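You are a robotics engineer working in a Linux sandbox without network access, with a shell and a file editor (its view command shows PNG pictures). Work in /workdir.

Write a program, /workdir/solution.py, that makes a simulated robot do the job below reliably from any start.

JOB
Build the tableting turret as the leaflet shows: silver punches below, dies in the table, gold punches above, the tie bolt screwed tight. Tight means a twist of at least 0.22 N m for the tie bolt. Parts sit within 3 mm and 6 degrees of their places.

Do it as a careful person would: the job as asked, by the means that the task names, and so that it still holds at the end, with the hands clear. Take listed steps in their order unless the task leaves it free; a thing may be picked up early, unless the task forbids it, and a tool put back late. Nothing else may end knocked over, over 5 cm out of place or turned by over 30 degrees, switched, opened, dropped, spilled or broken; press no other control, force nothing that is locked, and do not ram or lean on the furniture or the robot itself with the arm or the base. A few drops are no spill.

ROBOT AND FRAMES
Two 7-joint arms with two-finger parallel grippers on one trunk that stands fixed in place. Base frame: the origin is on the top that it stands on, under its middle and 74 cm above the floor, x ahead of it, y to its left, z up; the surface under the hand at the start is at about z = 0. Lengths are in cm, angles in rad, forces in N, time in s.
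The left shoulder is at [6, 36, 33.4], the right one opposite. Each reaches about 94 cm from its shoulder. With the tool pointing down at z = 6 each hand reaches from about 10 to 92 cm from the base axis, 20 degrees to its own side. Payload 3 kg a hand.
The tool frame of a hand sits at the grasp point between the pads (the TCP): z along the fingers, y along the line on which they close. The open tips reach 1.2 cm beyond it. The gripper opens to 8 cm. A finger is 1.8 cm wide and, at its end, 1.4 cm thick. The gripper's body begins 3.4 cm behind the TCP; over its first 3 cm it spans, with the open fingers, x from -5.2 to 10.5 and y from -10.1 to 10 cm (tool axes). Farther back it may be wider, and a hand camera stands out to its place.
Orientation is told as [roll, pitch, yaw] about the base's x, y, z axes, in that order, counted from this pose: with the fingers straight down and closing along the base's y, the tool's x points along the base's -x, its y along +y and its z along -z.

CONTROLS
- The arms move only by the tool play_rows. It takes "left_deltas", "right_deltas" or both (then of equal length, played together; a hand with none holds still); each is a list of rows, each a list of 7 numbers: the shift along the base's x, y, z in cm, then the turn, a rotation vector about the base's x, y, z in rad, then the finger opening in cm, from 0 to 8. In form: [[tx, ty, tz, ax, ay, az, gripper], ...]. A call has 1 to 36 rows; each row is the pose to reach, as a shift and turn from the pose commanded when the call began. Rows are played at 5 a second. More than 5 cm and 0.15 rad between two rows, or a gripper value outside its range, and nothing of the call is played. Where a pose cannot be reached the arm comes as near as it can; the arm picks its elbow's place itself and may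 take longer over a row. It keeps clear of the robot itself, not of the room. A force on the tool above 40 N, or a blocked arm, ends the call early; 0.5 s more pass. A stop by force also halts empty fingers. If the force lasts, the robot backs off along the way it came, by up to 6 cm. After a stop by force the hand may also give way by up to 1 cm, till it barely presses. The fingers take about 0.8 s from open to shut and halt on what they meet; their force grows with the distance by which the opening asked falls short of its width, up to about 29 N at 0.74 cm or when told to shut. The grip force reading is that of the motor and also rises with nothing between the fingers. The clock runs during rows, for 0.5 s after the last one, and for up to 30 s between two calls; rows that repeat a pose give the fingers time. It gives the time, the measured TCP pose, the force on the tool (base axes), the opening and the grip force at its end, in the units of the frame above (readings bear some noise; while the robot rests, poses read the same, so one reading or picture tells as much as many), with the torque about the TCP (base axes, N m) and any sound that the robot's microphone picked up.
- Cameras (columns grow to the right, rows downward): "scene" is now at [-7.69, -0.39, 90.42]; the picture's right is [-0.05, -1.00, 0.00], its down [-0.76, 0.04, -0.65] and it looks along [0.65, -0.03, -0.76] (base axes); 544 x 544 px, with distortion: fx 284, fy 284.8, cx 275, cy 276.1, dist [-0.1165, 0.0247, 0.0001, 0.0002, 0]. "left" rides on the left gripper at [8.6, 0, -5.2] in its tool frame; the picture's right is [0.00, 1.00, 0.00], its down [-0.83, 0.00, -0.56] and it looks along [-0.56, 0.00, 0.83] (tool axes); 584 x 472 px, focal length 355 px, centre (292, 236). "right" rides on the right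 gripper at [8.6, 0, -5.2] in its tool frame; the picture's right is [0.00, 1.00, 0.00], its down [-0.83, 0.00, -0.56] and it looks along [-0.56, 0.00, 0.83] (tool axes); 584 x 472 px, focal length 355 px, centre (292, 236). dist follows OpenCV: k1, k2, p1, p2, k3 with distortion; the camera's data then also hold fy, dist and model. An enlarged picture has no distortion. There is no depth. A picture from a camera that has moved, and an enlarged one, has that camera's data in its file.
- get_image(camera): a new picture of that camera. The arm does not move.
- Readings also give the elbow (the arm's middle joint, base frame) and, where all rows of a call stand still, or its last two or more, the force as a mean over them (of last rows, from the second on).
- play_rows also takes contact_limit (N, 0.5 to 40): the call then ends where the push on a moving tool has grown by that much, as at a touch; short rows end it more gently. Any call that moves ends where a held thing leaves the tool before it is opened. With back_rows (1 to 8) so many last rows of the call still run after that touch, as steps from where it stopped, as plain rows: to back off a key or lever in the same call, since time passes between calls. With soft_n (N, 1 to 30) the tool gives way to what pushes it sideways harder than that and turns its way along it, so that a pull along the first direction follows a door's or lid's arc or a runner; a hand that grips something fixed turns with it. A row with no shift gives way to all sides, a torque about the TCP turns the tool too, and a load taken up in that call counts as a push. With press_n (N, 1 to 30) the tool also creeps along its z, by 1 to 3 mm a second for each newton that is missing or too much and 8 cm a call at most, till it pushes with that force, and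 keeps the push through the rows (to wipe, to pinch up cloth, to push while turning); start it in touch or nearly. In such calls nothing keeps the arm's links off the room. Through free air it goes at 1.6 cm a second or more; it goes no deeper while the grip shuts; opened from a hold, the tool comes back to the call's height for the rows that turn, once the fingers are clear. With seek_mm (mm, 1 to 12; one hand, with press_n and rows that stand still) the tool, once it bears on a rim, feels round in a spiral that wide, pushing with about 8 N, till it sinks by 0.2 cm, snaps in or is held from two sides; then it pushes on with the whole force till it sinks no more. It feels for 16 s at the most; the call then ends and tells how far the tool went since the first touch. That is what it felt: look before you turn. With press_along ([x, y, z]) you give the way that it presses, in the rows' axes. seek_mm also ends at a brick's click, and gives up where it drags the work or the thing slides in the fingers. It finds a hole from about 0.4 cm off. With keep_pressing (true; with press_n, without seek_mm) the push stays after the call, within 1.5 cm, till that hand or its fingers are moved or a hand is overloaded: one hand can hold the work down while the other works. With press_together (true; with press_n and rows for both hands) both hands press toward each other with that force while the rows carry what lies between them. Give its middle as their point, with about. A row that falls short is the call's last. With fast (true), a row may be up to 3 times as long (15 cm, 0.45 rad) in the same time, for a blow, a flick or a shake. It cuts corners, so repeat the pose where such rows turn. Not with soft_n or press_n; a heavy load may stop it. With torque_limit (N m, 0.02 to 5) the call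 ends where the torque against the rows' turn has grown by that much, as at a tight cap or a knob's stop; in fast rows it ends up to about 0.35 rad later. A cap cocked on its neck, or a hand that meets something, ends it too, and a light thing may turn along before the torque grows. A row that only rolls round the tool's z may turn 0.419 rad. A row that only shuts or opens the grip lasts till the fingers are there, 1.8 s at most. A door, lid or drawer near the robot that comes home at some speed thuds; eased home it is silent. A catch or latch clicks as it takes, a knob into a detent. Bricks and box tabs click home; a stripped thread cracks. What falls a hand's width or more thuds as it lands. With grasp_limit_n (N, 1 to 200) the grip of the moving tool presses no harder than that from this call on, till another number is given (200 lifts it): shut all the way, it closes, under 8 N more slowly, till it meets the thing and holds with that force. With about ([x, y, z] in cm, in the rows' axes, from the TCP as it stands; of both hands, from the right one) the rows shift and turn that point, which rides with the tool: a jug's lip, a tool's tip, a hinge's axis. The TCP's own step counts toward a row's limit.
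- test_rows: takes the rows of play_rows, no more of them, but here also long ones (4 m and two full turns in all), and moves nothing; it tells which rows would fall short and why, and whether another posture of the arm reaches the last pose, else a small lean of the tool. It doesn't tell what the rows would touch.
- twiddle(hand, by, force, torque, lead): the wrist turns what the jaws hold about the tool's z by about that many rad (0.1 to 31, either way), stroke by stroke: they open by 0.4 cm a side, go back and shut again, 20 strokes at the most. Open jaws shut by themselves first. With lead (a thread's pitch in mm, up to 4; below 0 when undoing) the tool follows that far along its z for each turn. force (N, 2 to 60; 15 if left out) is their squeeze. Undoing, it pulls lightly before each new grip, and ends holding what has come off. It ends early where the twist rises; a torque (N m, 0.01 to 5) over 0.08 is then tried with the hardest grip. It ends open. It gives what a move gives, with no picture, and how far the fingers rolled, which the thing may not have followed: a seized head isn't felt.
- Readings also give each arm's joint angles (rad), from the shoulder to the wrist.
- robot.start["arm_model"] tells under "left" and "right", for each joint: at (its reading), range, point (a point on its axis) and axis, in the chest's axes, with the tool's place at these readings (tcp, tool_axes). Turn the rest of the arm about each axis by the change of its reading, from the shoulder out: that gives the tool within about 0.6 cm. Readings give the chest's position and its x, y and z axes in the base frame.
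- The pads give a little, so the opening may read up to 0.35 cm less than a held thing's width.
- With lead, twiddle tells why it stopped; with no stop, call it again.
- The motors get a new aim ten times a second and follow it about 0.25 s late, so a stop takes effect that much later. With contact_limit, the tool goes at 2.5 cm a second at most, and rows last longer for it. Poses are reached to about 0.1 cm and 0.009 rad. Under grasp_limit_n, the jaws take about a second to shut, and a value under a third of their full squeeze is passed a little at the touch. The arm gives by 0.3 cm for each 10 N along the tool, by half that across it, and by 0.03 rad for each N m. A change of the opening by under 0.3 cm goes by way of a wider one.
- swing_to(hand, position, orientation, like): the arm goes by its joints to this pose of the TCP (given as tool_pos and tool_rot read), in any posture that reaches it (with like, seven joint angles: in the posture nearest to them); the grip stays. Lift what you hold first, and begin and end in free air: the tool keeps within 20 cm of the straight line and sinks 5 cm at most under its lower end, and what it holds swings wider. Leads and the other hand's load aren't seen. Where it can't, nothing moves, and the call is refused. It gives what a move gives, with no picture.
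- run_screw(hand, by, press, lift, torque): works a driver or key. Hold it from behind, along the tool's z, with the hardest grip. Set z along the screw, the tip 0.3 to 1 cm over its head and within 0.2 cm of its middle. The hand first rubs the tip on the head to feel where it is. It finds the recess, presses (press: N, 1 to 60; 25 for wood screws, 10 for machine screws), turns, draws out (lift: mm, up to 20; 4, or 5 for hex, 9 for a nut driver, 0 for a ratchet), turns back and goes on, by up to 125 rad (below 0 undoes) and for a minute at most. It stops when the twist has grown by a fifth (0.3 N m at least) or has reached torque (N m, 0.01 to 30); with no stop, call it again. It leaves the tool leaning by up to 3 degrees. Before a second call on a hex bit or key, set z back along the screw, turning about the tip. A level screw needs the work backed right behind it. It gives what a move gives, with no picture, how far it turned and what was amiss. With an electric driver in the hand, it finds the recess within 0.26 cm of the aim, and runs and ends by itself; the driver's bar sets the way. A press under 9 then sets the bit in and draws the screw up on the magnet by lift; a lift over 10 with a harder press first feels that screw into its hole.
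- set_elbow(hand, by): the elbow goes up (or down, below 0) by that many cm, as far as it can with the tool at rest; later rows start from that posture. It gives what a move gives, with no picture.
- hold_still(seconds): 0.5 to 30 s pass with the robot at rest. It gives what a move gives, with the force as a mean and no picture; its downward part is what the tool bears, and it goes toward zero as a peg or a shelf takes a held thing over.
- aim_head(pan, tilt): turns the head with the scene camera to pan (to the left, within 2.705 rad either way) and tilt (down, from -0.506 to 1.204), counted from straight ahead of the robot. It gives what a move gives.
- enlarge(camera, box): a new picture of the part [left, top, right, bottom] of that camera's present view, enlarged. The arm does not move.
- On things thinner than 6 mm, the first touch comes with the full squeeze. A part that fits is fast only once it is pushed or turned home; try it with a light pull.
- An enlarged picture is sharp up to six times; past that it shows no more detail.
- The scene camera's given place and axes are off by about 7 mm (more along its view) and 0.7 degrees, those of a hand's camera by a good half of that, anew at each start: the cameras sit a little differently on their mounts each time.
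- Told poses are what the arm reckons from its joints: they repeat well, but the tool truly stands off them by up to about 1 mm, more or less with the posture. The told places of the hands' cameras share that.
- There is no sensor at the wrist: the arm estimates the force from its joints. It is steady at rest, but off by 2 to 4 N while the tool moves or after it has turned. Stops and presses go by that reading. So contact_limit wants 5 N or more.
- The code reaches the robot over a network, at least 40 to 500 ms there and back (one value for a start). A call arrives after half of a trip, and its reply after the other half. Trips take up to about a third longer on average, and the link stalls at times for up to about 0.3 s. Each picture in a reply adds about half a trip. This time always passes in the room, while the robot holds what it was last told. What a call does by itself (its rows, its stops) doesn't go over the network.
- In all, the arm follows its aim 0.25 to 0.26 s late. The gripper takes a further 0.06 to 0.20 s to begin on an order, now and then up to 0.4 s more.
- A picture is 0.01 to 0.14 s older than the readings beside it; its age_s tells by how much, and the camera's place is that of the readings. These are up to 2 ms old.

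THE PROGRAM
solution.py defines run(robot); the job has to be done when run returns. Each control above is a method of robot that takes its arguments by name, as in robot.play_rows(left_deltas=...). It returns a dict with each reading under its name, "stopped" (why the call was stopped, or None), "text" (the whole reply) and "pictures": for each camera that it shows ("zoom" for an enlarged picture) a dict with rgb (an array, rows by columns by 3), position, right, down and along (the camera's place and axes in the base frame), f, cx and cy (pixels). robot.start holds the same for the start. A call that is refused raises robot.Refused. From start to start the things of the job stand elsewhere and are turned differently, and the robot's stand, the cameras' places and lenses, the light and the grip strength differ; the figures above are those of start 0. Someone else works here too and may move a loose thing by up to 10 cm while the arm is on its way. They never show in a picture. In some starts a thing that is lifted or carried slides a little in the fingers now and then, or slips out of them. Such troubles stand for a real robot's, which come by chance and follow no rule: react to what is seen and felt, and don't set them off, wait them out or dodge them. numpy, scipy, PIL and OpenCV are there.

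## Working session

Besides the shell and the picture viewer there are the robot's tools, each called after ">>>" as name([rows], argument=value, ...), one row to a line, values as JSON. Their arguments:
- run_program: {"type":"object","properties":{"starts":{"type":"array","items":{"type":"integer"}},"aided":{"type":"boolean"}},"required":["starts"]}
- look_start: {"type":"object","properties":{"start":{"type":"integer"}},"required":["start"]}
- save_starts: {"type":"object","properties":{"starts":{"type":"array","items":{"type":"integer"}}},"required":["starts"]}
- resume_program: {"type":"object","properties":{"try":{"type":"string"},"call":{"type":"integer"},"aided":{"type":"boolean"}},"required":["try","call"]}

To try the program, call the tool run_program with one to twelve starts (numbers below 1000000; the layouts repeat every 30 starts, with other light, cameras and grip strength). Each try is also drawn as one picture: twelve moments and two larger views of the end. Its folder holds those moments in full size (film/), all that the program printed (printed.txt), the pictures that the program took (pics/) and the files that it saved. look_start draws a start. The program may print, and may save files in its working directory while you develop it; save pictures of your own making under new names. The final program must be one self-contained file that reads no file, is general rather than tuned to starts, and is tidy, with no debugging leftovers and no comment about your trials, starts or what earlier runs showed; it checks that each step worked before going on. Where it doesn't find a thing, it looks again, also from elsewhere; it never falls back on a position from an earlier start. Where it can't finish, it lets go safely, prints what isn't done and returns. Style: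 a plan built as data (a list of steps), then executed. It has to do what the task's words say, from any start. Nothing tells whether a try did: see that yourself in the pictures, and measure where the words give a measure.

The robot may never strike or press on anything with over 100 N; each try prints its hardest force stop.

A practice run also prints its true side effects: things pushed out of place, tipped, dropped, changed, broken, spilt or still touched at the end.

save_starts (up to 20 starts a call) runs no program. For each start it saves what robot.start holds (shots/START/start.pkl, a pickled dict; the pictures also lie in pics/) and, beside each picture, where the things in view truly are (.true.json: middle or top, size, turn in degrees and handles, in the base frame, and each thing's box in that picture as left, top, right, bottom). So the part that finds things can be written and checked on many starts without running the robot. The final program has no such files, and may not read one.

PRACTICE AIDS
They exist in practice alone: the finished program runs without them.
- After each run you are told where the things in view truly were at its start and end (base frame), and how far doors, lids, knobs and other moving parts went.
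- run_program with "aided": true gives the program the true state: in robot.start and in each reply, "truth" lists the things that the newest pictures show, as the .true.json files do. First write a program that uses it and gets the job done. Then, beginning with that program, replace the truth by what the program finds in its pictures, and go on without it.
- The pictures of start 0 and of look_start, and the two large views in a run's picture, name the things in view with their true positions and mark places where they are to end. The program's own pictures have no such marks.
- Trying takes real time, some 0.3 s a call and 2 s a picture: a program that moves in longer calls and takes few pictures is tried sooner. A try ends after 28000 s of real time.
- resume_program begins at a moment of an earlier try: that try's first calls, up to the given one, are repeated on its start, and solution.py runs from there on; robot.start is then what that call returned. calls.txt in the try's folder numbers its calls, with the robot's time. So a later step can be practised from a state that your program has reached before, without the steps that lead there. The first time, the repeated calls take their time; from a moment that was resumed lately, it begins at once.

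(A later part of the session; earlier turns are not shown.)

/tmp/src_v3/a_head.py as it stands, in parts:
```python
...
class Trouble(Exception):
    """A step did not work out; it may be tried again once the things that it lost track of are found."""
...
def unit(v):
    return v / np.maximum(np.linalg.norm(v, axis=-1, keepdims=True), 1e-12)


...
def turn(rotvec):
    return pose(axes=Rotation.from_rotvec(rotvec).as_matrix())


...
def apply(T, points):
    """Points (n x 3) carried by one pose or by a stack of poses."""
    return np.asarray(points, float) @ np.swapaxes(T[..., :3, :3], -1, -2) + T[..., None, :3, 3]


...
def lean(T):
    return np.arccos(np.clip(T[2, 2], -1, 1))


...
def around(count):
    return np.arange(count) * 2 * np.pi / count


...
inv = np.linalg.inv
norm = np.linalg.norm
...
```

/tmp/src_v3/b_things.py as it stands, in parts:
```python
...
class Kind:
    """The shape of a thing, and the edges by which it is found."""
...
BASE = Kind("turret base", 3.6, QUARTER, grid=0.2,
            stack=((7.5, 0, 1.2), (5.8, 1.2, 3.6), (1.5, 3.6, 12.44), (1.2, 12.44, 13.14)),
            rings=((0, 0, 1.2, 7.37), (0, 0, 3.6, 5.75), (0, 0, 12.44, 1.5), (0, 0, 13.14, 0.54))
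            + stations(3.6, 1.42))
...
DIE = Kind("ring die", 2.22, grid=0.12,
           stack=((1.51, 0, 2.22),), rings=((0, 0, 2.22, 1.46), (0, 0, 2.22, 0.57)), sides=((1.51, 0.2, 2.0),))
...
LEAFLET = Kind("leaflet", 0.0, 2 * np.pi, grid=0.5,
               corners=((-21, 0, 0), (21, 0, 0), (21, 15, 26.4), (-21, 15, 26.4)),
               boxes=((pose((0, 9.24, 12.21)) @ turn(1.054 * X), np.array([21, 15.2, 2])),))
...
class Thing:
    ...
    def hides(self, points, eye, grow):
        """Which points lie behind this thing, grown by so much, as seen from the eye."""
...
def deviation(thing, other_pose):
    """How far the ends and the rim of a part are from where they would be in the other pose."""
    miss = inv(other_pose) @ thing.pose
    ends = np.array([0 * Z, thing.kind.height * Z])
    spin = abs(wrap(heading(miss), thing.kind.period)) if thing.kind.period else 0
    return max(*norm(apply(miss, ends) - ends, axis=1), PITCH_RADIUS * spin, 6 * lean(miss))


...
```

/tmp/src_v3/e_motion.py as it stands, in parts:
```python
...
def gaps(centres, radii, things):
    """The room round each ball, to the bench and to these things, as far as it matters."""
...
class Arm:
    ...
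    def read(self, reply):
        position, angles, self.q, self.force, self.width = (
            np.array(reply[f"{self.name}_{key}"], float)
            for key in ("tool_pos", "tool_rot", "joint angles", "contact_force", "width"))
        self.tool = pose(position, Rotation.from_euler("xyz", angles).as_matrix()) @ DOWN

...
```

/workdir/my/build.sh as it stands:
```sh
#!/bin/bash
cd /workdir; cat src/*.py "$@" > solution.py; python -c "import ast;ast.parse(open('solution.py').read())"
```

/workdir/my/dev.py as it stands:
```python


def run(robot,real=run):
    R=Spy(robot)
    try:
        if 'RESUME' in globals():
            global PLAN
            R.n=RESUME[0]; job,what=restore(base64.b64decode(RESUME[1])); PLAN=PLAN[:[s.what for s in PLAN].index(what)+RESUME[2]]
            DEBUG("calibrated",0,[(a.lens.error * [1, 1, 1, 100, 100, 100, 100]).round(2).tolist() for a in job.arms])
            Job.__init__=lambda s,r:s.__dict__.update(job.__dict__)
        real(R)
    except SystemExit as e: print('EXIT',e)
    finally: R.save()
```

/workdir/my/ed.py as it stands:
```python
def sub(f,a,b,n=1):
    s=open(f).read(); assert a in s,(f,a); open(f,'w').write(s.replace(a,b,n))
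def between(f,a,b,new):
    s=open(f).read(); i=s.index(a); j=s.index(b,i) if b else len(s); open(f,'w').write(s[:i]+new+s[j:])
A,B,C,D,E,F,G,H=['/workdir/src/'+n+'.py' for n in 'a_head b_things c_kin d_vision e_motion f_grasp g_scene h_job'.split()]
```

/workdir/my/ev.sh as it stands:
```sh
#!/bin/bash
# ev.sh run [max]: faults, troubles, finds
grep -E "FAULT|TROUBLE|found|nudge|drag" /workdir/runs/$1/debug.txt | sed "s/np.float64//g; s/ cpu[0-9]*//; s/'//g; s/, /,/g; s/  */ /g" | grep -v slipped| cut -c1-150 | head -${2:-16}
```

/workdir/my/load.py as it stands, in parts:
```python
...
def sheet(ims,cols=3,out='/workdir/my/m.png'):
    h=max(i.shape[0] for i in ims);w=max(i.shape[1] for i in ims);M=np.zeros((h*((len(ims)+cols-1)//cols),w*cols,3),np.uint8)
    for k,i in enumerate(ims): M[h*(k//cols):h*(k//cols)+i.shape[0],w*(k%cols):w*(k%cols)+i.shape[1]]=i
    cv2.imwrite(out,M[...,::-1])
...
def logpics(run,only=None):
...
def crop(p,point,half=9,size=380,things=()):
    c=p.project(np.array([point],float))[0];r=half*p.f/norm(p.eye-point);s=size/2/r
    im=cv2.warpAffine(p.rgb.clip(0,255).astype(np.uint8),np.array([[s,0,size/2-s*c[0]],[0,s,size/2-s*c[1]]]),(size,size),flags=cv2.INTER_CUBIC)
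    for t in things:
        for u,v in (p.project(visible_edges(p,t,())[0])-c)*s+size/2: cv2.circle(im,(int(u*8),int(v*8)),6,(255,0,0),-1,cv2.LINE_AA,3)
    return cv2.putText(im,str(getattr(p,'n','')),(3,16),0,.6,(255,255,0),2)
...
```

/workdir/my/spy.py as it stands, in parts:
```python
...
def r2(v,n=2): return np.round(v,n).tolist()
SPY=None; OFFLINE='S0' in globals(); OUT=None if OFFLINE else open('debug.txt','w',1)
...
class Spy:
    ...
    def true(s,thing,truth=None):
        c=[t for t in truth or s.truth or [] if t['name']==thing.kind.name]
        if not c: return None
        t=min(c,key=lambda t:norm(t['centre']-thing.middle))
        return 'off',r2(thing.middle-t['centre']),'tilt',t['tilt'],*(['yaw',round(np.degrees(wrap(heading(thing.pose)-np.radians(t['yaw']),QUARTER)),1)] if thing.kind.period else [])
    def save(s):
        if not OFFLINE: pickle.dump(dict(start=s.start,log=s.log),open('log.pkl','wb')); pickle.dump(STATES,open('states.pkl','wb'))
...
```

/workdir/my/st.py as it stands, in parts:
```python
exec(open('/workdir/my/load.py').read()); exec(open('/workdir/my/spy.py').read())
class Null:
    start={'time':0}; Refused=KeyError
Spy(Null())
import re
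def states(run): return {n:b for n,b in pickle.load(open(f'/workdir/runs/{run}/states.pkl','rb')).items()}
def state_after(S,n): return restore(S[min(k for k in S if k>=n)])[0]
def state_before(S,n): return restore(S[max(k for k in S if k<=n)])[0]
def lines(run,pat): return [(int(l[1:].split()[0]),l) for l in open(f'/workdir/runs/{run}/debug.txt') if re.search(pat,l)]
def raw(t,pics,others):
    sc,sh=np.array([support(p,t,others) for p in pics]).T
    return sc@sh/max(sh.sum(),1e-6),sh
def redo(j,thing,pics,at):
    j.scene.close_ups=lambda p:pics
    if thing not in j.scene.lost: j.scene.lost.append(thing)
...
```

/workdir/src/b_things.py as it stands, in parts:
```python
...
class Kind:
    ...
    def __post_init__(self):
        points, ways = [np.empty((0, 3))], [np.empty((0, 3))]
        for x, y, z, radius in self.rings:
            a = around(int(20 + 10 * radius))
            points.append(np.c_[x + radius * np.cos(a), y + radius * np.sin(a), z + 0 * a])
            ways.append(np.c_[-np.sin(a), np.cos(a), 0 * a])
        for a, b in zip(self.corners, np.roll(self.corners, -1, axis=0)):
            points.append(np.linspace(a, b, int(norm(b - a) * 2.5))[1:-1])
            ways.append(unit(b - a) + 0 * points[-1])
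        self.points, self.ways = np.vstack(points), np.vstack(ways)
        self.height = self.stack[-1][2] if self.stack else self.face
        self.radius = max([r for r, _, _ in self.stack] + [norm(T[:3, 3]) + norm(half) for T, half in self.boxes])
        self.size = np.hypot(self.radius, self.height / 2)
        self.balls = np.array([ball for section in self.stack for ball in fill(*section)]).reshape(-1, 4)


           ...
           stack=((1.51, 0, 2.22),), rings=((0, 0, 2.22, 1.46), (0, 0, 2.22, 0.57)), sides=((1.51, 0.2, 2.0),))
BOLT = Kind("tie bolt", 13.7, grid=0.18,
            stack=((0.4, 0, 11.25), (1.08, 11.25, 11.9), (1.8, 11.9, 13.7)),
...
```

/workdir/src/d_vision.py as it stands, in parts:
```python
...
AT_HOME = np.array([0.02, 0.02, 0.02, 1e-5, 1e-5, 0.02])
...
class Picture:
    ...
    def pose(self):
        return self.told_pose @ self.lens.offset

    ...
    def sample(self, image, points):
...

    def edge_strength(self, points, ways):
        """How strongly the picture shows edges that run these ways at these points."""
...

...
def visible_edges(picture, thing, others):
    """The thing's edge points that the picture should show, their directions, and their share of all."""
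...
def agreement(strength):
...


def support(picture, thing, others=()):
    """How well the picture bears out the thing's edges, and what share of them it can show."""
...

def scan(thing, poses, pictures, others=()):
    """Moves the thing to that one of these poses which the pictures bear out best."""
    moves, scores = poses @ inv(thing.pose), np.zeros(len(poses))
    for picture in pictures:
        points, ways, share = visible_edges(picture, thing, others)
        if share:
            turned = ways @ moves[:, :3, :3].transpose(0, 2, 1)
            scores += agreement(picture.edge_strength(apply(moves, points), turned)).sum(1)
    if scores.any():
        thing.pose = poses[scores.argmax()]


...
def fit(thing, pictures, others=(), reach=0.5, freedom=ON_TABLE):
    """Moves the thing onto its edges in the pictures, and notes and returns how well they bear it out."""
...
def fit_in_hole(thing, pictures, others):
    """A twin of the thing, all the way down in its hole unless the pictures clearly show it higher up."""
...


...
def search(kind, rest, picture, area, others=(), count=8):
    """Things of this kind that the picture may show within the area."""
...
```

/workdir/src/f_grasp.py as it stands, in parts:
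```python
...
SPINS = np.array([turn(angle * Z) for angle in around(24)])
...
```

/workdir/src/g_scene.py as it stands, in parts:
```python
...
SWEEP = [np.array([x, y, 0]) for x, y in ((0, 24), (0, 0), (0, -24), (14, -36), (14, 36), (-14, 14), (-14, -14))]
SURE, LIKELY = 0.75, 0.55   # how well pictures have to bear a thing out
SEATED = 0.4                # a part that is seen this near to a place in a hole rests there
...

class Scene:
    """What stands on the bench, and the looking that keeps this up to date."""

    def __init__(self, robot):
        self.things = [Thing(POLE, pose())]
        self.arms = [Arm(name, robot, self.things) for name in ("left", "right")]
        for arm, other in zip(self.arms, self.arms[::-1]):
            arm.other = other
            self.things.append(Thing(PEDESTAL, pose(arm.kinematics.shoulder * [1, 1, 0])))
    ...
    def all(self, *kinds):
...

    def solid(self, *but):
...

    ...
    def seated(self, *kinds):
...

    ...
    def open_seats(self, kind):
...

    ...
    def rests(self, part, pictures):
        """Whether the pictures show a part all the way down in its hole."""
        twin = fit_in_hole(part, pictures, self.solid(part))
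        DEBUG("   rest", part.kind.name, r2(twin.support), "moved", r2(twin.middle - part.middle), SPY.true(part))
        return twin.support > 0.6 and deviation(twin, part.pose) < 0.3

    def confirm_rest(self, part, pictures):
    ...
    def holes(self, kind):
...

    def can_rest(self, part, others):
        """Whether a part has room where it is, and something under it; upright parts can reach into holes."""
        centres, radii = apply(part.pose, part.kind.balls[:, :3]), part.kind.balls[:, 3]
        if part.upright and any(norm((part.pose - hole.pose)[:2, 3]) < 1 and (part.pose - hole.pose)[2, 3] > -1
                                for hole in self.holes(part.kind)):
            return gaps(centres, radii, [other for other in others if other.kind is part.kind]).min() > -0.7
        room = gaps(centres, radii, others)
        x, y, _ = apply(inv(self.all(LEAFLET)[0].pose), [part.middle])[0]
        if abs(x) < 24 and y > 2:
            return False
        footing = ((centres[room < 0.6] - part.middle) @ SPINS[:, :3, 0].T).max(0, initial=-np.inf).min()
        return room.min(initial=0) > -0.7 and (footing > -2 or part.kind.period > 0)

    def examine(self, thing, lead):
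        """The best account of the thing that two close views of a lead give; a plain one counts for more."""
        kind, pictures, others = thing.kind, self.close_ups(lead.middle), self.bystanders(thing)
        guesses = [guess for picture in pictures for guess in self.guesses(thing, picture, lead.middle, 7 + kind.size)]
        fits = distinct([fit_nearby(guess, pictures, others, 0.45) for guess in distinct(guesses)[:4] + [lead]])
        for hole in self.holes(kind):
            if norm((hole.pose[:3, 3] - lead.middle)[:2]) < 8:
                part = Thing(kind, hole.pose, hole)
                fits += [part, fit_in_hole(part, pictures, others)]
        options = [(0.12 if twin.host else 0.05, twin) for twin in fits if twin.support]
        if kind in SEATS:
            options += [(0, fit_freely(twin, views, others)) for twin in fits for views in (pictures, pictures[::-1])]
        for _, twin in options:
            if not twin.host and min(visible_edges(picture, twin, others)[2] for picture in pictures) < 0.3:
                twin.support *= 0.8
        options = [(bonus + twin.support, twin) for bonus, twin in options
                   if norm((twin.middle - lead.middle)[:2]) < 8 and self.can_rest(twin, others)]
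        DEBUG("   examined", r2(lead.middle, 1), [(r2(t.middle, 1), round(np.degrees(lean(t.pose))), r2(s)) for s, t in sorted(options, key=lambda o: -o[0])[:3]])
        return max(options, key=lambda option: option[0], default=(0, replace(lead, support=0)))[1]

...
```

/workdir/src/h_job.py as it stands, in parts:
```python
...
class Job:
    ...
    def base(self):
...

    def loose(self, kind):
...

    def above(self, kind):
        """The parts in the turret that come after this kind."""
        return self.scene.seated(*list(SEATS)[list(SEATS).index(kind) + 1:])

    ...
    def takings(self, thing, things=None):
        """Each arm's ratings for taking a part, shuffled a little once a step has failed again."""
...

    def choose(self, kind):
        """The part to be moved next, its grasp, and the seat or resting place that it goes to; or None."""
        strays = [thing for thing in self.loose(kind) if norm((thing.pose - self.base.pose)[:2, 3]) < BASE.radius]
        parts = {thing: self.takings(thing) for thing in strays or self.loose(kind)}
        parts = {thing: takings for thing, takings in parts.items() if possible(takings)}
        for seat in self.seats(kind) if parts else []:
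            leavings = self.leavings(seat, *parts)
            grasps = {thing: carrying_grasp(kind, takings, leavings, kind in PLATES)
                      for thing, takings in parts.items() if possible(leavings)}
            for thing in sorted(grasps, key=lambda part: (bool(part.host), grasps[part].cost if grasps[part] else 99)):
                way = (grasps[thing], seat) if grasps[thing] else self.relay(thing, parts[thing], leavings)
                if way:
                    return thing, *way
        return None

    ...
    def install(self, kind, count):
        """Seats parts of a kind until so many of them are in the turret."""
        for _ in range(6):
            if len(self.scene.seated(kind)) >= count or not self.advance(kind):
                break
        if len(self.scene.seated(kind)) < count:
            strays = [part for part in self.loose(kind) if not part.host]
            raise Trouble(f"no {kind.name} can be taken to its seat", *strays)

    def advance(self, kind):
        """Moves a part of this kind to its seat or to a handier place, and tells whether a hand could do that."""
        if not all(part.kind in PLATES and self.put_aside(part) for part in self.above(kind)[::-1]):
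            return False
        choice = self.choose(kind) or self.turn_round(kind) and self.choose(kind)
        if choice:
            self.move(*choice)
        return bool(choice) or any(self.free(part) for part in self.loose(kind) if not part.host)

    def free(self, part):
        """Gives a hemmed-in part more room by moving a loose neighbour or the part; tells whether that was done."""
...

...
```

```bash
cd /workdir; export OMP_NUM_THREADS=1 OPENBLAS_NUM_THREADS=1; my/ev.sh 028_start37 16; my/ev.sh 028_start39 12;  my/ev.sh 028_start42 10
cat > my/t23.py <<'E'
exec(open('/workdir/my/st.py').read())
ims=[]
for run in sys.argv[1:]:
    S=states(run)
    for pat in('STEP check the die table','STEP check the dies'):
        n=lines(run,pat)[0][0];j=state_after(S,n);P=logpics(run,range(n+1,n+12))[:2]
        ims+=[crop(p,j.base.pose[:3,3]+15.4*Z,6.5,300) for p in P]
sheet(ims,4)
E
python my/t23.py 026_start86 026_start68 026_start47 028_start37
```

```text
[46 121s] drag [-4.0,3.0]
[165 334s] FAULT drop ring die 0.8 [71.1,5.5,22.3]
[182 374s] found ring die [72.99,-1.02,14.33] lean 0.0 True (off,[-3.01,-4.52,0.03],tilt,0)
[194 399s] found ring die [87.17,-31.16,1.11] lean 0.0 False (off,[-0.03,0.04,0.01],tilt,0)
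[202 419s] FAULT drop ring die 0.72 [72.5,5.0,23.5]
[229 480s] found ring die [47.44,-13.53,4.51] lean 90.0 False (off,[-28.56,-16.93,-9.79],tilt,0)
[237 502s] FAULT drop ring die 0.69 [72.7,4.8,23.8]
[255 545s] found ring die [71.46,6.84,16.05] lean 25.39 False (off,[-0.04,0.14,0.05],tilt,34)
[264 565s] FAULT drop ring die 0.47 [71.5,6.4,19.4]
[308 694s] found ring die [68.56,2.01,14.33] lean 0.0 True (off,[-3.04,-4.69,-1.67],tilt,23)
[312 708s] TROUBLE the ring die is not where it should be 
[346 782s] found ring die [71.57,7.05,15.89] lean 9.85 False (off,[-0.03,0.35,-0.11],tilt,23)
[405 917s] TROUBLE the tie bolt did not go in 
[46 130s] drag [-9.5,-3.0]
[123 276s] FAULT drop die table 0.29 [75.7,-16.5,13.4]
[130 289s] found die table [75.73,-16.57,4.49] lean 6.44 False (off,[-0.07,0.03,-0.01],tilt,6,yaw,(-0.1))
[160 353s] FAULT drop ring die 0.04 [77.6,-36.2,5.3]
[174 383s] found ring die [77.65,-36.19,1.42] lean 2.52 False (off,[0.05,0.01,-0.08],tilt,0)
[201 441s] FAULT drop ring die 0.62 [73.2,-2.7,25.0]
[212 461s] found ring die [69.5,-3.16,14.33] lean 0.0 True (off,[-4.8,-2.26,-1.67],tilt,145)
[221 486s] FAULT drop ring die 0.53 [72.9,-3.1,26.2]
[241 538s] found ring die [72.0,-7.92,14.33] lean 0.0 True (off,[-4.9,-2.52,0.03],tilt,0)
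[258 606s] TROUBLE the ring die did not go in 
[287 697s] TROUBLE the ring die did not go in 
[311 774s] TROUBLE the ring die did not go in 
[46 137s] drag [-4.0,-1.5]
[143 336s] FAULT drop ring die 0.63 [77.2,-6.1,19.0]
[153 357s] found ring die [74.56,-4.22,5.11] lean 90.0 False (off,[-0.04,-0.02,0.01],tilt,90)
[179 413s] FAULT drop ring die 0.49 [56.5,-42.1,4.1]
[186 426s] found ring die [56.48,-42.07,1.11] lean 0.0 False (off,[-0.02,-0.07,0.01],tilt,0)
[224 506s] FAULT drop ring die 0.69 [56.5,-42.0,4.1]
[231 519s] found ring die [56.47,-42.05,1.11] lean 0.0 False (off,[-0.03,-0.05,0.01],tilt,0)
[243 550s] FAULT drop ring die 0.03 [56.5,-42.0,4.1]
[250 564s] found ring die [56.53,-41.92,1.11] lean 0.0 False (off,[0.03,-0.02,0.01],tilt,0)
[335 728s] TROUBLE no ring die can be taken to its seat 
```

View /workdir/my/m.png

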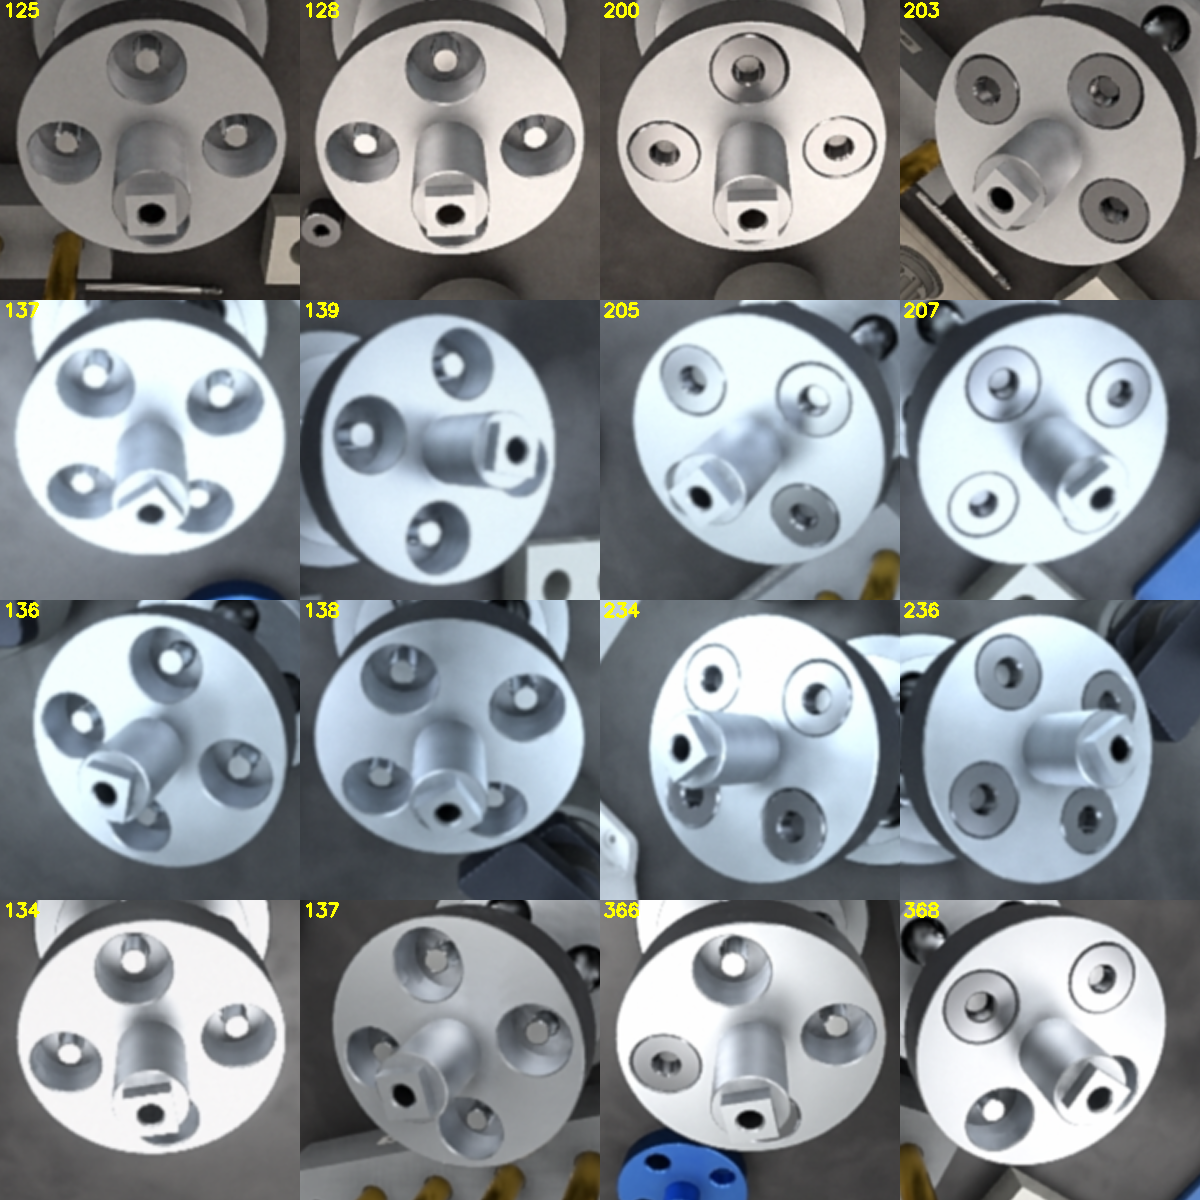

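```bash
cd /workdir && export OMP_NUM_THREADS=1 OPENBLAS_NUM_THREADS=1; cat > my/t24.py <<'E'
exec(open('/workdir/my/st.py').read())
R=[]
for run in sys.argv[1:]:
    S=states(run)
    n0=lines(run,'STEP check the die table')[0][0];n1=lines(run,'STEP fit the punch guide')[0][0]
    puts=[n for n,l in lines(run,'rest ring die')][:4]
    for p in logpics(run,range(n0,n1+1)):
        j=state_after(S,p.n) if p.n in puts else state_before(S,p.n-(p.n>n0))
        for t in j.scene.seated(DIE)+[Thing(DIE,h.pose,h) for h in j.scene.open_seats(DIE)]:
            o=j.scene.solid(t);full=t in j.things
            if any(n==p.n for n,l in lines(run,' held ')): continue
            h=replace(t);s=fit(h,[p],o,.2,AT_HOME);sh=support(p,h,o)[1]
            if sh<.6: continue
            a=around(40);ring=np.c_[np.cos(a),np.sin(a),0*a]
            pts=apply(h.pose,np.vstack([ring*r+2.22*Z for r in(.85,1,1.15)]))
            vis=p.sample(p.free,pts)>0
            for x in o: vis&=~x.hides(pts+.4*unit(p.eye-pts),p.eye,.05)
            v=p.sample(p.rgb,pts[vis]).mean(1)
            rough=np.ptp(np.percentile(v,[4,96]))/(np.median(v)+20)
            near=apply(h.pose,np.stack([ring*r+2.22*Z for r in np.linspace(.51,.63,5)],1).reshape(-1,3)).reshape(40,5,3)
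            bore=agreement(p.edge_strength(near,(np.cross(Z,ring)@h.pose[:3,:3].T)[:,None]).max(1)).mean()
            e=p.eye-h.middle-1.1*Z;R.append((full,np.degrees(np.arccos(unit(e)[2])),norm(e),s,bore,rough))
R=np.array(R)
for lo,hi in((0,12),(12,22),(22,40),(40,90)):
  for f in(1,0):
    r=R[(R[:,0]==f)&(R[:,1]>=lo)&(R[:,1]<hi)]
    if len(r): print(lo,hi,'full' if f else 'empty',len(r),*[(k,r2(np.percentile(r[:,i],[0,10,50,90,100]))) for k,i in(('sup',3),('bore',4),('rough',5))])
E
python my/t24.py 026_start86 026_start68 026_start47 026_start59 027_start32 025_start1 025_start10 | sed "s/, /,/g;s/0\./\./g;s/'//g"
```

```text
0 12 full 10 (sup,[.91,.92,.97,1.0,1.0]) (bore,[.82,.88,.94,1.0,1.0]) (rough,[.13,.21,.3,.56,.6])
0 12 empty 8 (sup,[.67,.68,.78,.85,.89]) (bore,[.52,.58,.72,.79,.82]) (rough,[.38,.43,.6,.82,.83])
12 22 full 23 (sup,[.86,.89,.96,1.0,1.0]) (bore,[.69,.78,.94,.99,1.0]) (rough,[.08,.1,.19,.45,.54])
12 22 empty 22 (sup,[.56,.62,.72,.8,.83]) (bore,[.34,.37,.57,.68,.84]) (rough,[.49,.52,.74,1.05,1.11])
22 40 full 63 (sup,[.83,.86,.92,.98,1.0]) (bore,[.66,.74,.87,.95,1.0]) (rough,[.0,.03,.24,.61,1.07])
22 40 empty 95 (sup,[.46,.56,.66,.86,.97]) (bore,[.06,.13,.32,.75,.95]) (rough,[.01,.24,.72,1.21,1.91])
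40 90 full 17 (sup,[.86,.92,.95,.99,1.0]) (bore,[.68,.78,.92,1.0,1.0]) (rough,[.03,.05,.19,.45,.79])
40 90 empty 49 (sup,[.56,.59,.65,.71,.76]) (bore,[.01,.07,.2,.31,.44]) (rough,[.31,.38,.68,1.31,1.48])
```

```bash
cd /workdir && export OMP_NUM_THREADS=1 OPENBLAS_NUM_THREADS=1; python - <<'E'
exec(open('my/ed.py').read())
f='my/t24.py'
sub(f,"if p.n in puts else","if any(max(k for k in S if k<p.n)<n<=p.n for n in puts) else")
sub(f,"rough=np.ptp(np.percentile(v,[4,96]))/(np.median(v)+20)","""g=np.sqrt((p.sample(p.gx,pts[vis])**2+p.sample(p.gy,pts[vis])**2).sum(1));rough=agreement(g).mean()""")
sub(f,"for r in(.85,1,1.15)","for r in(.95,1.1)")
E
python my/t24.py 026_start86 026_start68 026_start47 026_start59 027_start32 025_start1 025_start10 | sed "s/, /,/g;s/0\./\./g;s/'//g"
```

```text
0 12 full 10 (sup,[.91,.92,.97,1.0,1.0]) (bore,[.82,.88,.94,1.0,1.0]) (rough,[.01,.02,.08,.22,.25])
0 12 empty 8 (sup,[.67,.68,.78,.85,.89]) (bore,[.52,.58,.72,.79,.82]) (rough,[.33,.39,.5,.63,.72])
12 22 full 23 (sup,[.86,.89,.96,1.0,1.0]) (bore,[.69,.78,.94,.99,1.0]) (rough,[.01,.01,.05,.2,.24])
12 22 empty 22 (sup,[.56,.64,.73,.8,.83]) (bore,[.34,.37,.57,.68,.84]) (rough,[.35,.48,.68,.76,.83])
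22 40 full 75 (sup,[.83,.85,.93,.97,1.0]) (bore,[.65,.73,.86,.95,1.0]) (rough,[.0,.0,.12,.44,.58])
22 40 empty 83 (sup,[.46,.56,.65,.73,.81]) (bore,[.06,.13,.3,.47,.63]) (rough,[.38,.46,.64,.76,.87])
40 90 full 17 (sup,[.86,.92,.95,.99,1.0]) (bore,[.68,.78,.92,1.0,1.0]) (rough,[.04,.07,.16,.35,.46])
40 90 empty 49 (sup,[.56,.59,.65,.72,.76]) (bore,[.01,.07,.2,.31,.44]) (rough,[.17,.35,.47,.62,.7])
```

```bash
cd /workdir && export OMP_NUM_THREADS=1 OPENBLAS_NUM_THREADS=1; python - <<'E'
exec(open('my/ed.py').read())
f='my/t24.py'
sub(f,"s,bore,rough))","s,bore,rough,agreement(g/2).mean(),agreement(p.edge_strength(pts[vis],unit(pts[vis]-h.middle-1.11*Z))).mean()))")
between(f,"for lo,hi in",None,'''np.save('/tmp/R.npy',R)
''')
E
python my/t24.py 026_start86 026_start68 026_start47 026_start59 027_start32 025_start1 025_start10; python - <<'E'
import numpy as np
R=np.load('/tmp/R.npy');R=R[R[:,1]>20];f,a,d,s,b,r,r2,rad=R.T
for n,v in dict(r2=r2,rad=rad,s_r=s-.5*r,s_r2=s-.7*r2,b_r=b-r,b_r2=b-r2,s_rad=s-rad,s_2rad=s-2*rad,b_rad=b-2*rad).items():
    print(n,np.percentile(v[f==1],[0,2,10,50,100]).round(2),np.percentile(v[f==0],[0,50,90,98,100]).round(2))
E
```

```text
r2 [0.   0.   0.   0.03 0.3 ] [0.08 0.33 0.48 0.57 0.59]
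rad [0.   0.   0.   0.03 0.34] [0.04 0.14 0.26 0.29 0.35]
s_r [0.6  0.65 0.72 0.86 0.98] [0.15 0.36 0.46 0.54 0.58]
s_r2 [0.7  0.71 0.78 0.9  0.98] [0.16 0.42 0.53 0.6  0.65]
b_r [0.15 0.35 0.48 0.71 1.  ] [-0.61 -0.31 -0.11  0.01  0.09]
b_r2 [0.45 0.52 0.64 0.8  1.  ] [-0.39 -0.07  0.14  0.2   0.33]
s_rad [0.57 0.63 0.71 0.89 1.  ] [0.26 0.51 0.61 0.64 0.72]
s_2rad [0.25 0.34 0.49 0.86 1.  ] [-0.01  0.38  0.52  0.59  0.65]
b_rad [0.21 0.24 0.4  0.77 1.  ] [-0.42 -0.04  0.17  0.27  0.4 ]
```

```bash
cd /workdir && export OMP_NUM_THREADS=1 OPENBLAS_NUM_THREADS=1; python - <<'E'
exec(open('my/ed.py').read())
sub(B,'BOLT = Kind("tie bolt"','''DIE_BORE = Kind("bore of a die", 2.22, rings=((0, 0, 2.22, 0.57),))
DIE_FACE = Kind("even face of a die", 2.22, rings=((0, 0, 2.22, 0.95), (0, 0, 2.22, 1.1)))
BOLT = Kind("tie bolt"''')
sub(D,"def scan(thing,",'''def is_mere_hole(thing, pictures, others):
    """Whether a thing that has the rim of an upright die lacks its bore and the even face round that."""
    if thing.kind is not DIE or not thing.upright:
        return False
    evidence = 0
    for picture in pictures:
        bore, share = support(picture, Thing(DIE_BORE, thing.pose), others)
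        face = visible_edges(picture, Thing(DIE_FACE, thing.pose), others)[0]
        if len(face):
            slopes = norm(np.c_[picture.sample(picture.gx, face), picture.sample(picture.gy, face)], axis=1)
            evidence += share * (bore - agreement(slopes / 2).mean() - 0.33)
    return evidence <= 0


def scan(thing,''')
sub(G,'''        twin = fit_in_hole(part, pictures, self.solid(part))
''','''        others = self.solid(part)
        twin = fit_in_hole(part, pictures, others)
''')
sub(G,"deviation(twin, part.pose) < 0.3\n","deviation(twin, part.pose) < 0.3 and not is_mere_hole(twin, pictures, others)\n")
sub(G,'''< 8 and self.can_rest(twin, others)]''','''< 8 and self.can_rest(twin, others)
                   and not is_mere_hole(twin, pictures, others)]''')
between(G,"        room = gaps(centres, radii, others)\n        x, y","    def examine(",'''        x, y, _ = apply(inv(self.all(LEAFLET)[0].pose), [part.middle])[0]
        room = gaps(centres, radii, others)
        if (abs(x) < 24 and y > 2) or room.min(initial=0) < -0.7:
            return False
        touching = room < 0.6
        borne = touching & (gaps(centres - 0.3 * Z, radii, others) < room - 0.2)
        footing = ((centres[touching] - part.middle) @ SPINS[:, :3, 0].T).max(0, initial=-np.inf).min()
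        return part.kind.period > 0 or (borne.any() and footing > -2)

''')
sub(H,'''    def choose(self, kind):
        """The part to be moved next, its grasp, and the seat or resting place that it goes to; or None."""
        strays = [thing for thing in self.loose(kind) if norm((thing.pose - self.base.pose)[:2, 3]) < BASE.radius]
        parts = {thing: self.takings(thing) for thing in strays or self.loose(kind)}
''','''    def choose(self, kind):
        """The part to be moved next, its grasp, and the seat or resting place that it goes to; or None."""
        parts = {thing: self.takings(thing) for thing in self.due(kind)}
''')
sub(H,'''    def above(self, kind):''','''    def due(self, kind):
        """The parts of a kind that may be fitted next: any loose one, unless one is astray on the turret."""
        strays = [thing for thing in self.loose(kind) if norm((thing.pose - self.base.pose)[:2, 3]) < BASE.radius]
        return strays or self.loose(kind)

    def above(self, kind):''')
sub(H,"any(self.free(part) for part in self.loose(kind) if not part.host)","any(self.free(part) for part in self.due(kind) if not part.host)")
sub(H,'''            strays = [part for part in self.loose(kind) if not part.host]
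            raise Trouble(f"no {kind.name} can be taken to its seat", *strays)''','''            doubtful = [part for part in self.due(kind) if not part.host]
            raise Trouble(f"no {kind.name} can be taken to its seat", *doubtful)''')
E
cat > my/reex.py <<'E'
# re-runs every examine of some runs with the present code
exec(open('/workdir/my/st.py').read())
DEBUG=lambda *a:None
for a in sys.argv[1:]:
    run,top=(a+':9999').split(':')[:2];S=states(run);P=None
    for n,l in lines(run,'examined'):
        if n>int(top): break
        at=eval(re.search(r'examined (\[.*?\])',l)[1]);P=logpics(run,range(n-9,n+1))[-2:];j=state_before(S,n-1)
        if not j.scene.lost: continue
        t=j.scene.lost[0];j.scene.close_ups=lambda p:P
        lead=t if norm(t.middle-at)<.2 else Thing(t.kind,pose(np.array(at)-t.kind.height/2*Z))
        f=j.scene.examine(t,lead);print(run[9:],n,t.kind.name,r2(at,0),'->',r2(f.middle,1),round(np.degrees(lean(f.pose))),r2(f.support),SPY.true(f,(P[0].truth or [])+(P[1].truth or [])) if f.support>.5 else '',flush=True)
E
(python my/reex.py 028_start37 027_start32 >/tmp/a.txt & python my/reex.py 028_start39:250 028_start42:190 027_start35:260 027_start36:90 > /tmp/b.txt; wait); cat /tmp/a.txt /tmp/b.txt | sed "s/, /,/g;s/\.0\b//g;s/'//g"
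```

```text
Traceback (most recent call last):
  File "/workdir/my/reex.py", line 2, in <module>
    exec(open('/workdir/my/st.py').read())
    ~~~~^^^^^^^^^^^^^^^^^^^^^^^^^^^^^^^^^^
  File "<string>", line 1, in <module>
  File "<string>", line 2, in <module>
  File "<string>", line 182, in <module>
  File "<string>", line 14, in __init__
  File "<string>", line 134, in __post_init__
ValueError: max() iterable argument is empty
Traceback (most recent call last):
  File "/workdir/my/reex.py", line 2, in <module>
    exec(open('/workdir/my/st.py').read())
    ~~~~^^^^^^^^^^^^^^^^^^^^^^^^^^^^^^^^^^
  File "<string>", line 1, in <module>
  File "<string>", line 2, in <module>
  File "<string>", line 182, in <module>
  File "<string>", line 14, in __init__
  File "<string>", line 134, in __post_init__
ValueError: max() iterable argument is empty
```

```bash
cd /workdir && export OMP_NUM_THREADS=1 OPENBLAS_NUM_THREADS=1; python - <<'E'
exec(open('my/ed.py').read())
sub(B,"self.radius = max([r for r, _, _ in self.stack] + [norm(T[:3, 3]) + norm(half) for T, half in self.boxes])","self.radius = max([0] + [r for r, _, _ in self.stack] + [norm(T[:3, 3]) + norm(half) for T, half in self.boxes])")
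E
(python my/reex.py 028_start37 027_start32 >/tmp/a.txt & python my/reex.py 028_start39:250 028_start42:190 027_start35:260 027_start36:90 > /tmp/b.txt; wait); cat /tmp/a.txt /tmp/b.txt | sed "s/, /,/g;s/\.0\b//g;s/'//g"
```

```text
37 174 ring die [71,6,1] -> [72.7,0.1,14.4] 18 0.77 (off,[-3.29,-3.37,0.07],tilt,0)
37 182 ring die [76,5,16] -> [74.8,4.6,16.8] 4 0.58 (off,[-1.21,1.05,2.5],tilt,0)
37 194 ring die [88,-33,1] -> [87.2,-31.2,1.1] 0 0.99 (off,[-0.04,0.04,0.01],tilt,0)
37 211 ring die [72,6,1] -> [75,7.8,16.5] 0 0.64 (off,[1.8,-0.16,-0.35],tilt,90)
37 218 ring die [76,5,16] -> [72,7.9,16.9] 90 0.56 (off,[-1.16,-0.09,0.05],tilt,90)
37 222 ring die [72,8,16] -> [75.7,2.8,16.1] 6 0.65 (off,[-0.32,-0.6,1.79],tilt,0)
37 229 ring die [48,-14,4] -> [47.6,-13.7,4.5] 0 0 
37 248 ring die [72,5,1] -> [74.7,8.2,16.5] 0 0.45 
37 255 ring die [76,5,16] -> [71.5,6.8,16.1] 25 0.82 (off,[-0.04,0.14,0.05],tilt,34)
37 275 ring die [72,6,1] -> [74.4,8.8,16.8] 12 0.56 (off,[2.82,2.13,0.75],tilt,23)
37 283 ring die [72,7,16] -> [71.4,7.1,16.4] 17 0.67 (off,[-0.24,0.4,0.43],tilt,23)
37 287 ring die [76,5,16] -> [71.5,7,16.3] 12 0.76 (off,[-0.14,0.29,0.28],tilt,23)
37 294 ring die [52,19,7] -> [53.9,19.7,7.4] 92 0.46 
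37 301 ring die [64,-12,4] -> [60.4,-13.6,4.5] 90 0.49 
37 308 ring die [72,0,17] -> [76.5,2.2,16.5] 0 0.52 (off,[0.5,-1.2,2.25],tilt,0)
37 318 ring die [47,-14,4] -> [47.4,-13.5,4.5] 90 0 
37 324 ring die [58,-14,4] -> [59.8,-14.9,4.5] 110 0.47 
37 328 ring die [60,-32,4] -> [64.9,-33.1,4.5] 90 0.41 
37 334 ring die [64,-3,7] -> [60.4,-6.2,6.9] 90 0.69 (off,[-11.15,-12.94,-9.14],tilt,23)
37 339 ring die [64,-32,4] -> [60.1,-32.2,4.5] 90 0.4 
37 346 ring die [68,2,16] -> [71.6,7,15.9] 10 0.77 (off,[-0.04,0.34,-0.1],tilt,23)
32 67 lower punch [77,-3,7] -> [76.8,-3.1,7.9] 0 0.83 (off,[0.05,-0.19,-0.03],tilt,0)
32 98 lower punch [74,-8,7] -> [74,-7.6,7.9] 0 0.86 (off,[0.11,-0.12,-0.04],tilt,0)
32 240 tie bolt [73,-1,7] -> [68.9,3.9,6.5] 20 0.42 
32 247 tie bolt [58,-18,7] -> [58.7,-18.5,6.8] 0 0.18 
32 258 tie bolt [77,-18,1] -> [77.5,-17.4,1.2] 83 0.8 (off,[0.03,-0.24,-0],tilt,83)
32 274 tie bolt [71,-14,7] -> [68.6,-10.8,1.2] 83 0.78 (off,[0.04,-0.07,-0],tilt,83)
39 130 die table [76,-16,4] -> [75.7,-16.6,4.5] 6 0.97 (off,[-0.07,0.03,-0.01],tilt,6,yaw,np.float64(-0.1))
39 168 ring die [78,-28,1] -> [78.2,-28.2,1.1] 0 0 
39 174 ring die [78,-36,1] -> [77.6,-36.2,1.4] 3 0.96 (off,[0.05,0.01,-0.08],tilt,0)
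39 212 ring die [74,-2,1] -> [75.7,-3.7,16.9] 90 0.46 
39 230 ring die [73,-2,1] -> [68.8,-4.8,17.1] 90 0.69 (off,[-5.53,-3.9,1.06],tilt,146)
39 237 ring die [60,-2,7] -> [60.3,-8,4.3] 83 0.72 (off,[-16.58,-2.65,-10],tilt,0)
39 241 ring die [68,-1,16] -> [68.3,-1.4,16.5] 0 0 
42 153 ring die [77,-4,1] -> [76.8,-4.5,1.1] 0 0 
42 186 ring die [56,-42,1] -> [56.5,-42.1,1.1] 0 0.99 (off,[-0.02,-0.07,0.01],tilt,0)
35 67 lower punch [76,-2,7] -> [71.1,-0.3,7.9] 0 0.3 
35 73 lower punch [75,-9,10] -> [68.4,-10,5.2] 125 0.45 
35 97 lower punch [61,-46,7] -> [61.3,-45.9,6.7] 0 0.06 
35 105 lower punch [49,-32,1] -> [49,-32.1,1.1] 0 0 
35 110 lower punch [27,-0,1] -> [26.7,-0.5,1.1] 0 0 
35 118 lower punch [49,-10,1] -> [49.1,-10.3,1] 0 0 
35 122 lower punch [49,-7,1] -> [49,-7,1.1] 0 0 
35 134 lower punch [27,-15,1] -> [27,-14.8,1.2] 0 0 
35 151 lower punch [72,-17,7] -> [74.1,-24.4,1.1] 92 0.64 (off,[-0.01,0.33,-0.53],tilt,88)
35 157 lower punch [74,-25,1] -> [73.6,-23.7,1.1] 92 0.6 (off,[-0.49,0.99,-0.5],tilt,88)
35 170 lower punch [79,-25,7] -> [73.7,-24.5,1.1] 92 0.71 (off,[-0.37,0.18,-0.54],tilt,88)
35 186 lower punch [62,-39,7] -> [58.7,-35.9,0.9] 92 0.76 (off,[-0.33,0.04,-0.16],tilt,92)
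35 246 lower punch [71,-0,7] -> [71.9,-2,7.3] 20 0.57 (off,[-4.44,-0.05,-0.61],tilt,0)
35 253 lower punch [76,18,1] -> [75.5,18.2,1.1] 92 0.74 (off,[-0.1,-0.14,-0.04],tilt,92)
36 67 lower punch [75,-8,7] -> [68.9,-4.8,9.8] 8 0.49 
36 76 lower punch [74,-13,7] -> [73.5,-12.5,6.7] 0 0.36 
36 82 lower punch [82,-14,1] -> [80.7,-14.3,2.9] 91 0.75 (off,[-0.09,-0.13,0.3],tilt,89)
```

```bash
cd /workdir && export OMP_NUM_THREADS=1 OPENBLAS_NUM_THREADS=1; python - <<'E'
exec(open('my/ed.py').read())
sub(G,'''        if part.upright and any(norm((part.pose - hole.pose)[:2, 3]) < 1 and (part.pose - hole.pose)[2, 3] > -1
                                for hole in self.holes(part.kind)):
''','''        if any(reaches_into(part, hole) for hole in self.holes(part.kind)):
''')
sub(G,"upright parts can reach into holes.","parts can reach into their holes.")
sub(G,"class Scene:",'''def reaches_into(part, hole):
    """Whether a part stands in a hole, or leans in it no more than the hole allows."""
    foot, axis = (part.pose - hole.pose)[:3, 3], part.pose[:3, 2]
    mouth = foot + axis * (hole.depth - foot[2]) / max(axis[2], 0.1)
    return -1 < foot[2] < hole.depth + 0.5 and norm(foot[:2]) < 1 and norm(mouth[:2]) < 0.6 + 0.2 * min(foot[2], 2)


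class Scene:''')
sub(G,'''                fits += [part, fit_in_hole(part, pictures, others)]
''','''                fits += [part, fit_in_hole(part, pictures, others)]
                fits += [Thing(kind, hole.pose @ cocked) for cocked in COCKED if kind is DIE]
''')
sub(G,"SURE, LIKELY =","COCKED = [turn(angle * Z) @ pose((0.2, 0, 2.8)) @ turn(0.5 * Y) @ pose(-1.11 * Z) for angle in around(6)]   # in a pocket\nSURE, LIKELY =")
E
time (python my/reex.py 028_start37 >/tmp/a.txt & python my/reex.py 028_start39:250 > /tmp/b.txt; wait); cat /tmp/a.txt /tmp/b.txt | sed "s/, /,/g;s/\.0\b//g;s/'//g" | grep off
```

```text
37 174 ring die [71,6,1] -> [66.5,5.1,16.9] 90 0.61 (off,[-4.59,-0.44,0.45],tilt,0)
37 182 ring die [76,5,16] -> [72.9,-0.9,15.4] 27 0.77 (off,[-3.1,-4.41,1.14],tilt,0)
37 194 ring die [88,-33,1] -> [87.2,-31.2,1.1] 0 0.99 (off,[-0.04,0.04,0.01],tilt,0)
37 211 ring die [72,6,1] -> [75,7.8,16.5] 0 0.64 (off,[1.8,-0.16,-0.35],tilt,90)
37 218 ring die [76,5,16] -> [71.6,6.6,15.6] 27 0.7 (off,[-1.61,-1.41,-1.33],tilt,90)
37 222 ring die [72,8,16] -> [71.3,6.7,15.7] 46 0.69 (off,[-1.88,-1.27,-1.17],tilt,90)
37 255 ring die [76,5,16] -> [71.5,6.6,16.1] 38 0.88 (off,[-0.03,-0.11,0.06],tilt,34)
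37 275 ring die [72,6,1] -> [74.4,8.8,16.8] 12 0.56 (off,[2.82,2.13,0.75],tilt,23)
37 283 ring die [72,7,16] -> [71.5,6.7,15.9] 21 0.95 (off,[-0.12,-0.01,-0.08],tilt,23)
37 287 ring die [76,5,16] -> [71.6,6.7,15.9] 20 0.93 (off,[0.03,0.03,-0.13],tilt,23)
37 308 ring die [72,0,17] -> [71.5,6.7,15.9] 20 0.84 (off,[-0.05,0.02,-0.08],tilt,23)
37 334 ring die [64,-3,7] -> [60.4,-6.2,6.9] 90 0.69 (off,[-11.15,-12.94,-9.14],tilt,23)
37 346 ring die [68,2,16] -> [71.5,6.7,15.9] 21 0.86 (off,[-0.05,0.01,-0.06],tilt,23)
39 130 die table [76,-16,4] -> [75.7,-16.6,4.5] 6 0.97 (off,[-0.07,0.03,-0.01],tilt,6,yaw,np.float64(-0.1))
39 174 ring die [78,-36,1] -> [77.6,-36.2,1.4] 3 0.96 (off,[0.05,0.01,-0.08],tilt,0)
39 212 ring die [74,-2,1] -> [74.4,-0.9,16] 36 0.76 (off,[0.08,0.04,-0.04],tilt,145)
39 230 ring die [73,-2,1] -> [74.3,-0.9,16] 34 0.78 (off,[-0.02,0.04,0.01],tilt,146)
39 237 ring die [60,-2,7] -> [60.3,-8,4.3] 83 0.72 (off,[-16.58,-2.65,-10],tilt,0)
39 241 ring die [68,-1,16] -> [74.3,-0.9,16] 32 0.89 (off,[-0.01,0.04,-0.02],tilt,146)
real	1m21.445s
user	1m50.924s
sys	0m1.103s
```

```bash
cd /workdir && export OMP_NUM_THREADS=1 OPENBLAS_NUM_THREADS=1; python - <<'E'
exec(open('my/ed.py').read())
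between(D,'def is_mere_hole','def scan(thing,','''def is_mere_hole(thing, pictures, others):
    """Whether what has the rim of a die lacks its bore and the even face round that."""
    evidence = 0
    for picture in pictures if thing.kind is DIE else []:
        bore, share = support(picture, Thing(DIE_BORE, thing.pose), others)
        face = visible_edges(picture, Thing(DIE_FACE, thing.pose), others)[0]
        if len(face) and unit(picture.eye - thing.middle) @ thing.pose[:3, 2] > 0.5:
            slopes = norm(np.c_[picture.sample(picture.gx, face), picture.sample(picture.gy, face)], axis=1)
            evidence += share * (bore - agreement(slopes / 2).mean() - 0.33)
    return evidence < 0


''')
E
(python my/reex.py 028_start37 >/tmp/a.txt & python my/reex.py 028_start39:250 > /tmp/b.txt; wait); cat /tmp/a.txt /tmp/b.txt | sed "s/, /,/g;s/\.0\b//g;s/'//g" | grep off | cut -d'>' -f2; my/build.sh my/spy.py my/dev.py
```

```text
 [68.6,2,14.3] 0 0.64 (off,[-2.55,-3.5,-2.2],tilt,0)
 [71.4,6,16.2] 26 0.72 (off,[0.25,0.51,-0.35],tilt,0)
 [87.2,-31.2,1.1] 0 0.99 (off,[-0.04,0.04,0.01],tilt,0)
 [71.6,6.4,14.3] 0 0.61 (off,[-1.62,-1.56,-2.59],tilt,90)
 [71.5,6.9,13.4] 20 0.64 (off,[-1.7,-1.08,-3.54],tilt,90)
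 [75.7,2.8,16.1] 6 0.65 (off,[-0.32,-0.6,1.79],tilt,0)
 [71.5,6.6,16.1] 38 0.88 (off,[-0.03,-0.11,0.06],tilt,34)
 [68.6,2,14.3] 0 0.63 (off,[-3.05,-4.7,-1.7],tilt,23)
 [71.5,6.7,15.9] 21 0.95 (off,[-0.12,-0.01,-0.08],tilt,23)
 [71.6,6.7,15.9] 20 0.93 (off,[0.03,0.03,-0.13],tilt,23)
 [71.5,6.7,15.9] 20 0.84 (off,[-0.05,0.02,-0.08],tilt,23)
 [60.4,-6.2,6.9] 90 0.69 (off,[-11.15,-12.94,-9.14],tilt,23)
 [71.5,6.7,15.9] 21 0.86 (off,[-0.05,0.01,-0.06],tilt,23)
 [75.7,-16.6,4.5] 6 0.97 (off,[-0.07,0.03,-0.01],tilt,6,yaw,np.float64(-0.1))
 [77.6,-36.2,1.4] 3 0.96 (off,[0.05,0.01,-0.08],tilt,0)
 [69.5,-3.2,14.3] 0 0.78 (off,[-4.81,-2.26,-1.68],tilt,145)
 [74.3,-0.9,16] 34 0.78 (off,[-0.02,0.04,0.01],tilt,146)
 [60.3,-8,4.3] 83 0.72 (off,[-16.58,-2.65,-10],tilt,0)
 [74.3,-0.9,16] 32 0.89 (off,[-0.01,0.04,-0.02],tilt,146)
```

```bash
cd /workdir && export OMP_NUM_THREADS=1 OPENBLAS_NUM_THREADS=1; python - <<'E'
exec(open('my/ed.py').read())
sub(D,'''    evidence = 0
    for picture in pictures if thing.kind is DIE else []:''','''    if thing.kind is not DIE or lean(thing.pose) > 1:
        return False
    evidence = 0
    for picture in pictures:''')
sub(D,"    return evidence < 0\n","    return evidence < 0.03\n")
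sub(G,"return -1 < foot[2] <","return -0.5 < foot[2] <")
E
(python my/reex.py 028_start37 >/tmp/a.txt & python my/reex.py 028_start39:250 > /tmp/b.txt; wait); cat /tmp/a.txt /tmp/b.txt | sed "s/, /,/g;s/\.0\b//g;s/'//g" | grep off | cut -d'>' -f2 | cut -d'(' -f1 | tr '\n' ';'; my/build.sh my/spy.py my/dev.py
```

```text
 [66.5,5.1,16.9] 90 0.61 ; [71.4,6,16.2] 26 0.72 ; [87.2,-31.2,1.1] 0 0.99 ; [75,7.8,16.5] 0 0.64 ; [72,7.9,16.9] 90 0.56 ; [75.7,2.8,16.1] 6 0.65 ; [71.5,6.6,16.1] 38 0.88 ; [71.5,7,16.1] 24 0.52 ; [71.5,6.7,15.9] 21 0.95 ; [71.6,6.7,15.9] 20 0.93 ; [71.5,6.7,15.9] 20 0.84 ; [60.4,-6.2,6.9] 90 0.69 ; [71.5,6.7,15.9] 21 0.86 ; [75.7,-16.6,4.5] 6 0.97 ; [77.6,-36.2,1.4] 3 0.96 ; [74.3,-1.1,16.2] 28 0.72 ; [68.8,-4.8,17.1] 90 0.69 ; [60.3,-8,4.3] 83 0.72 ; [74.3,-0.9,16] 32 0.89 ;
```

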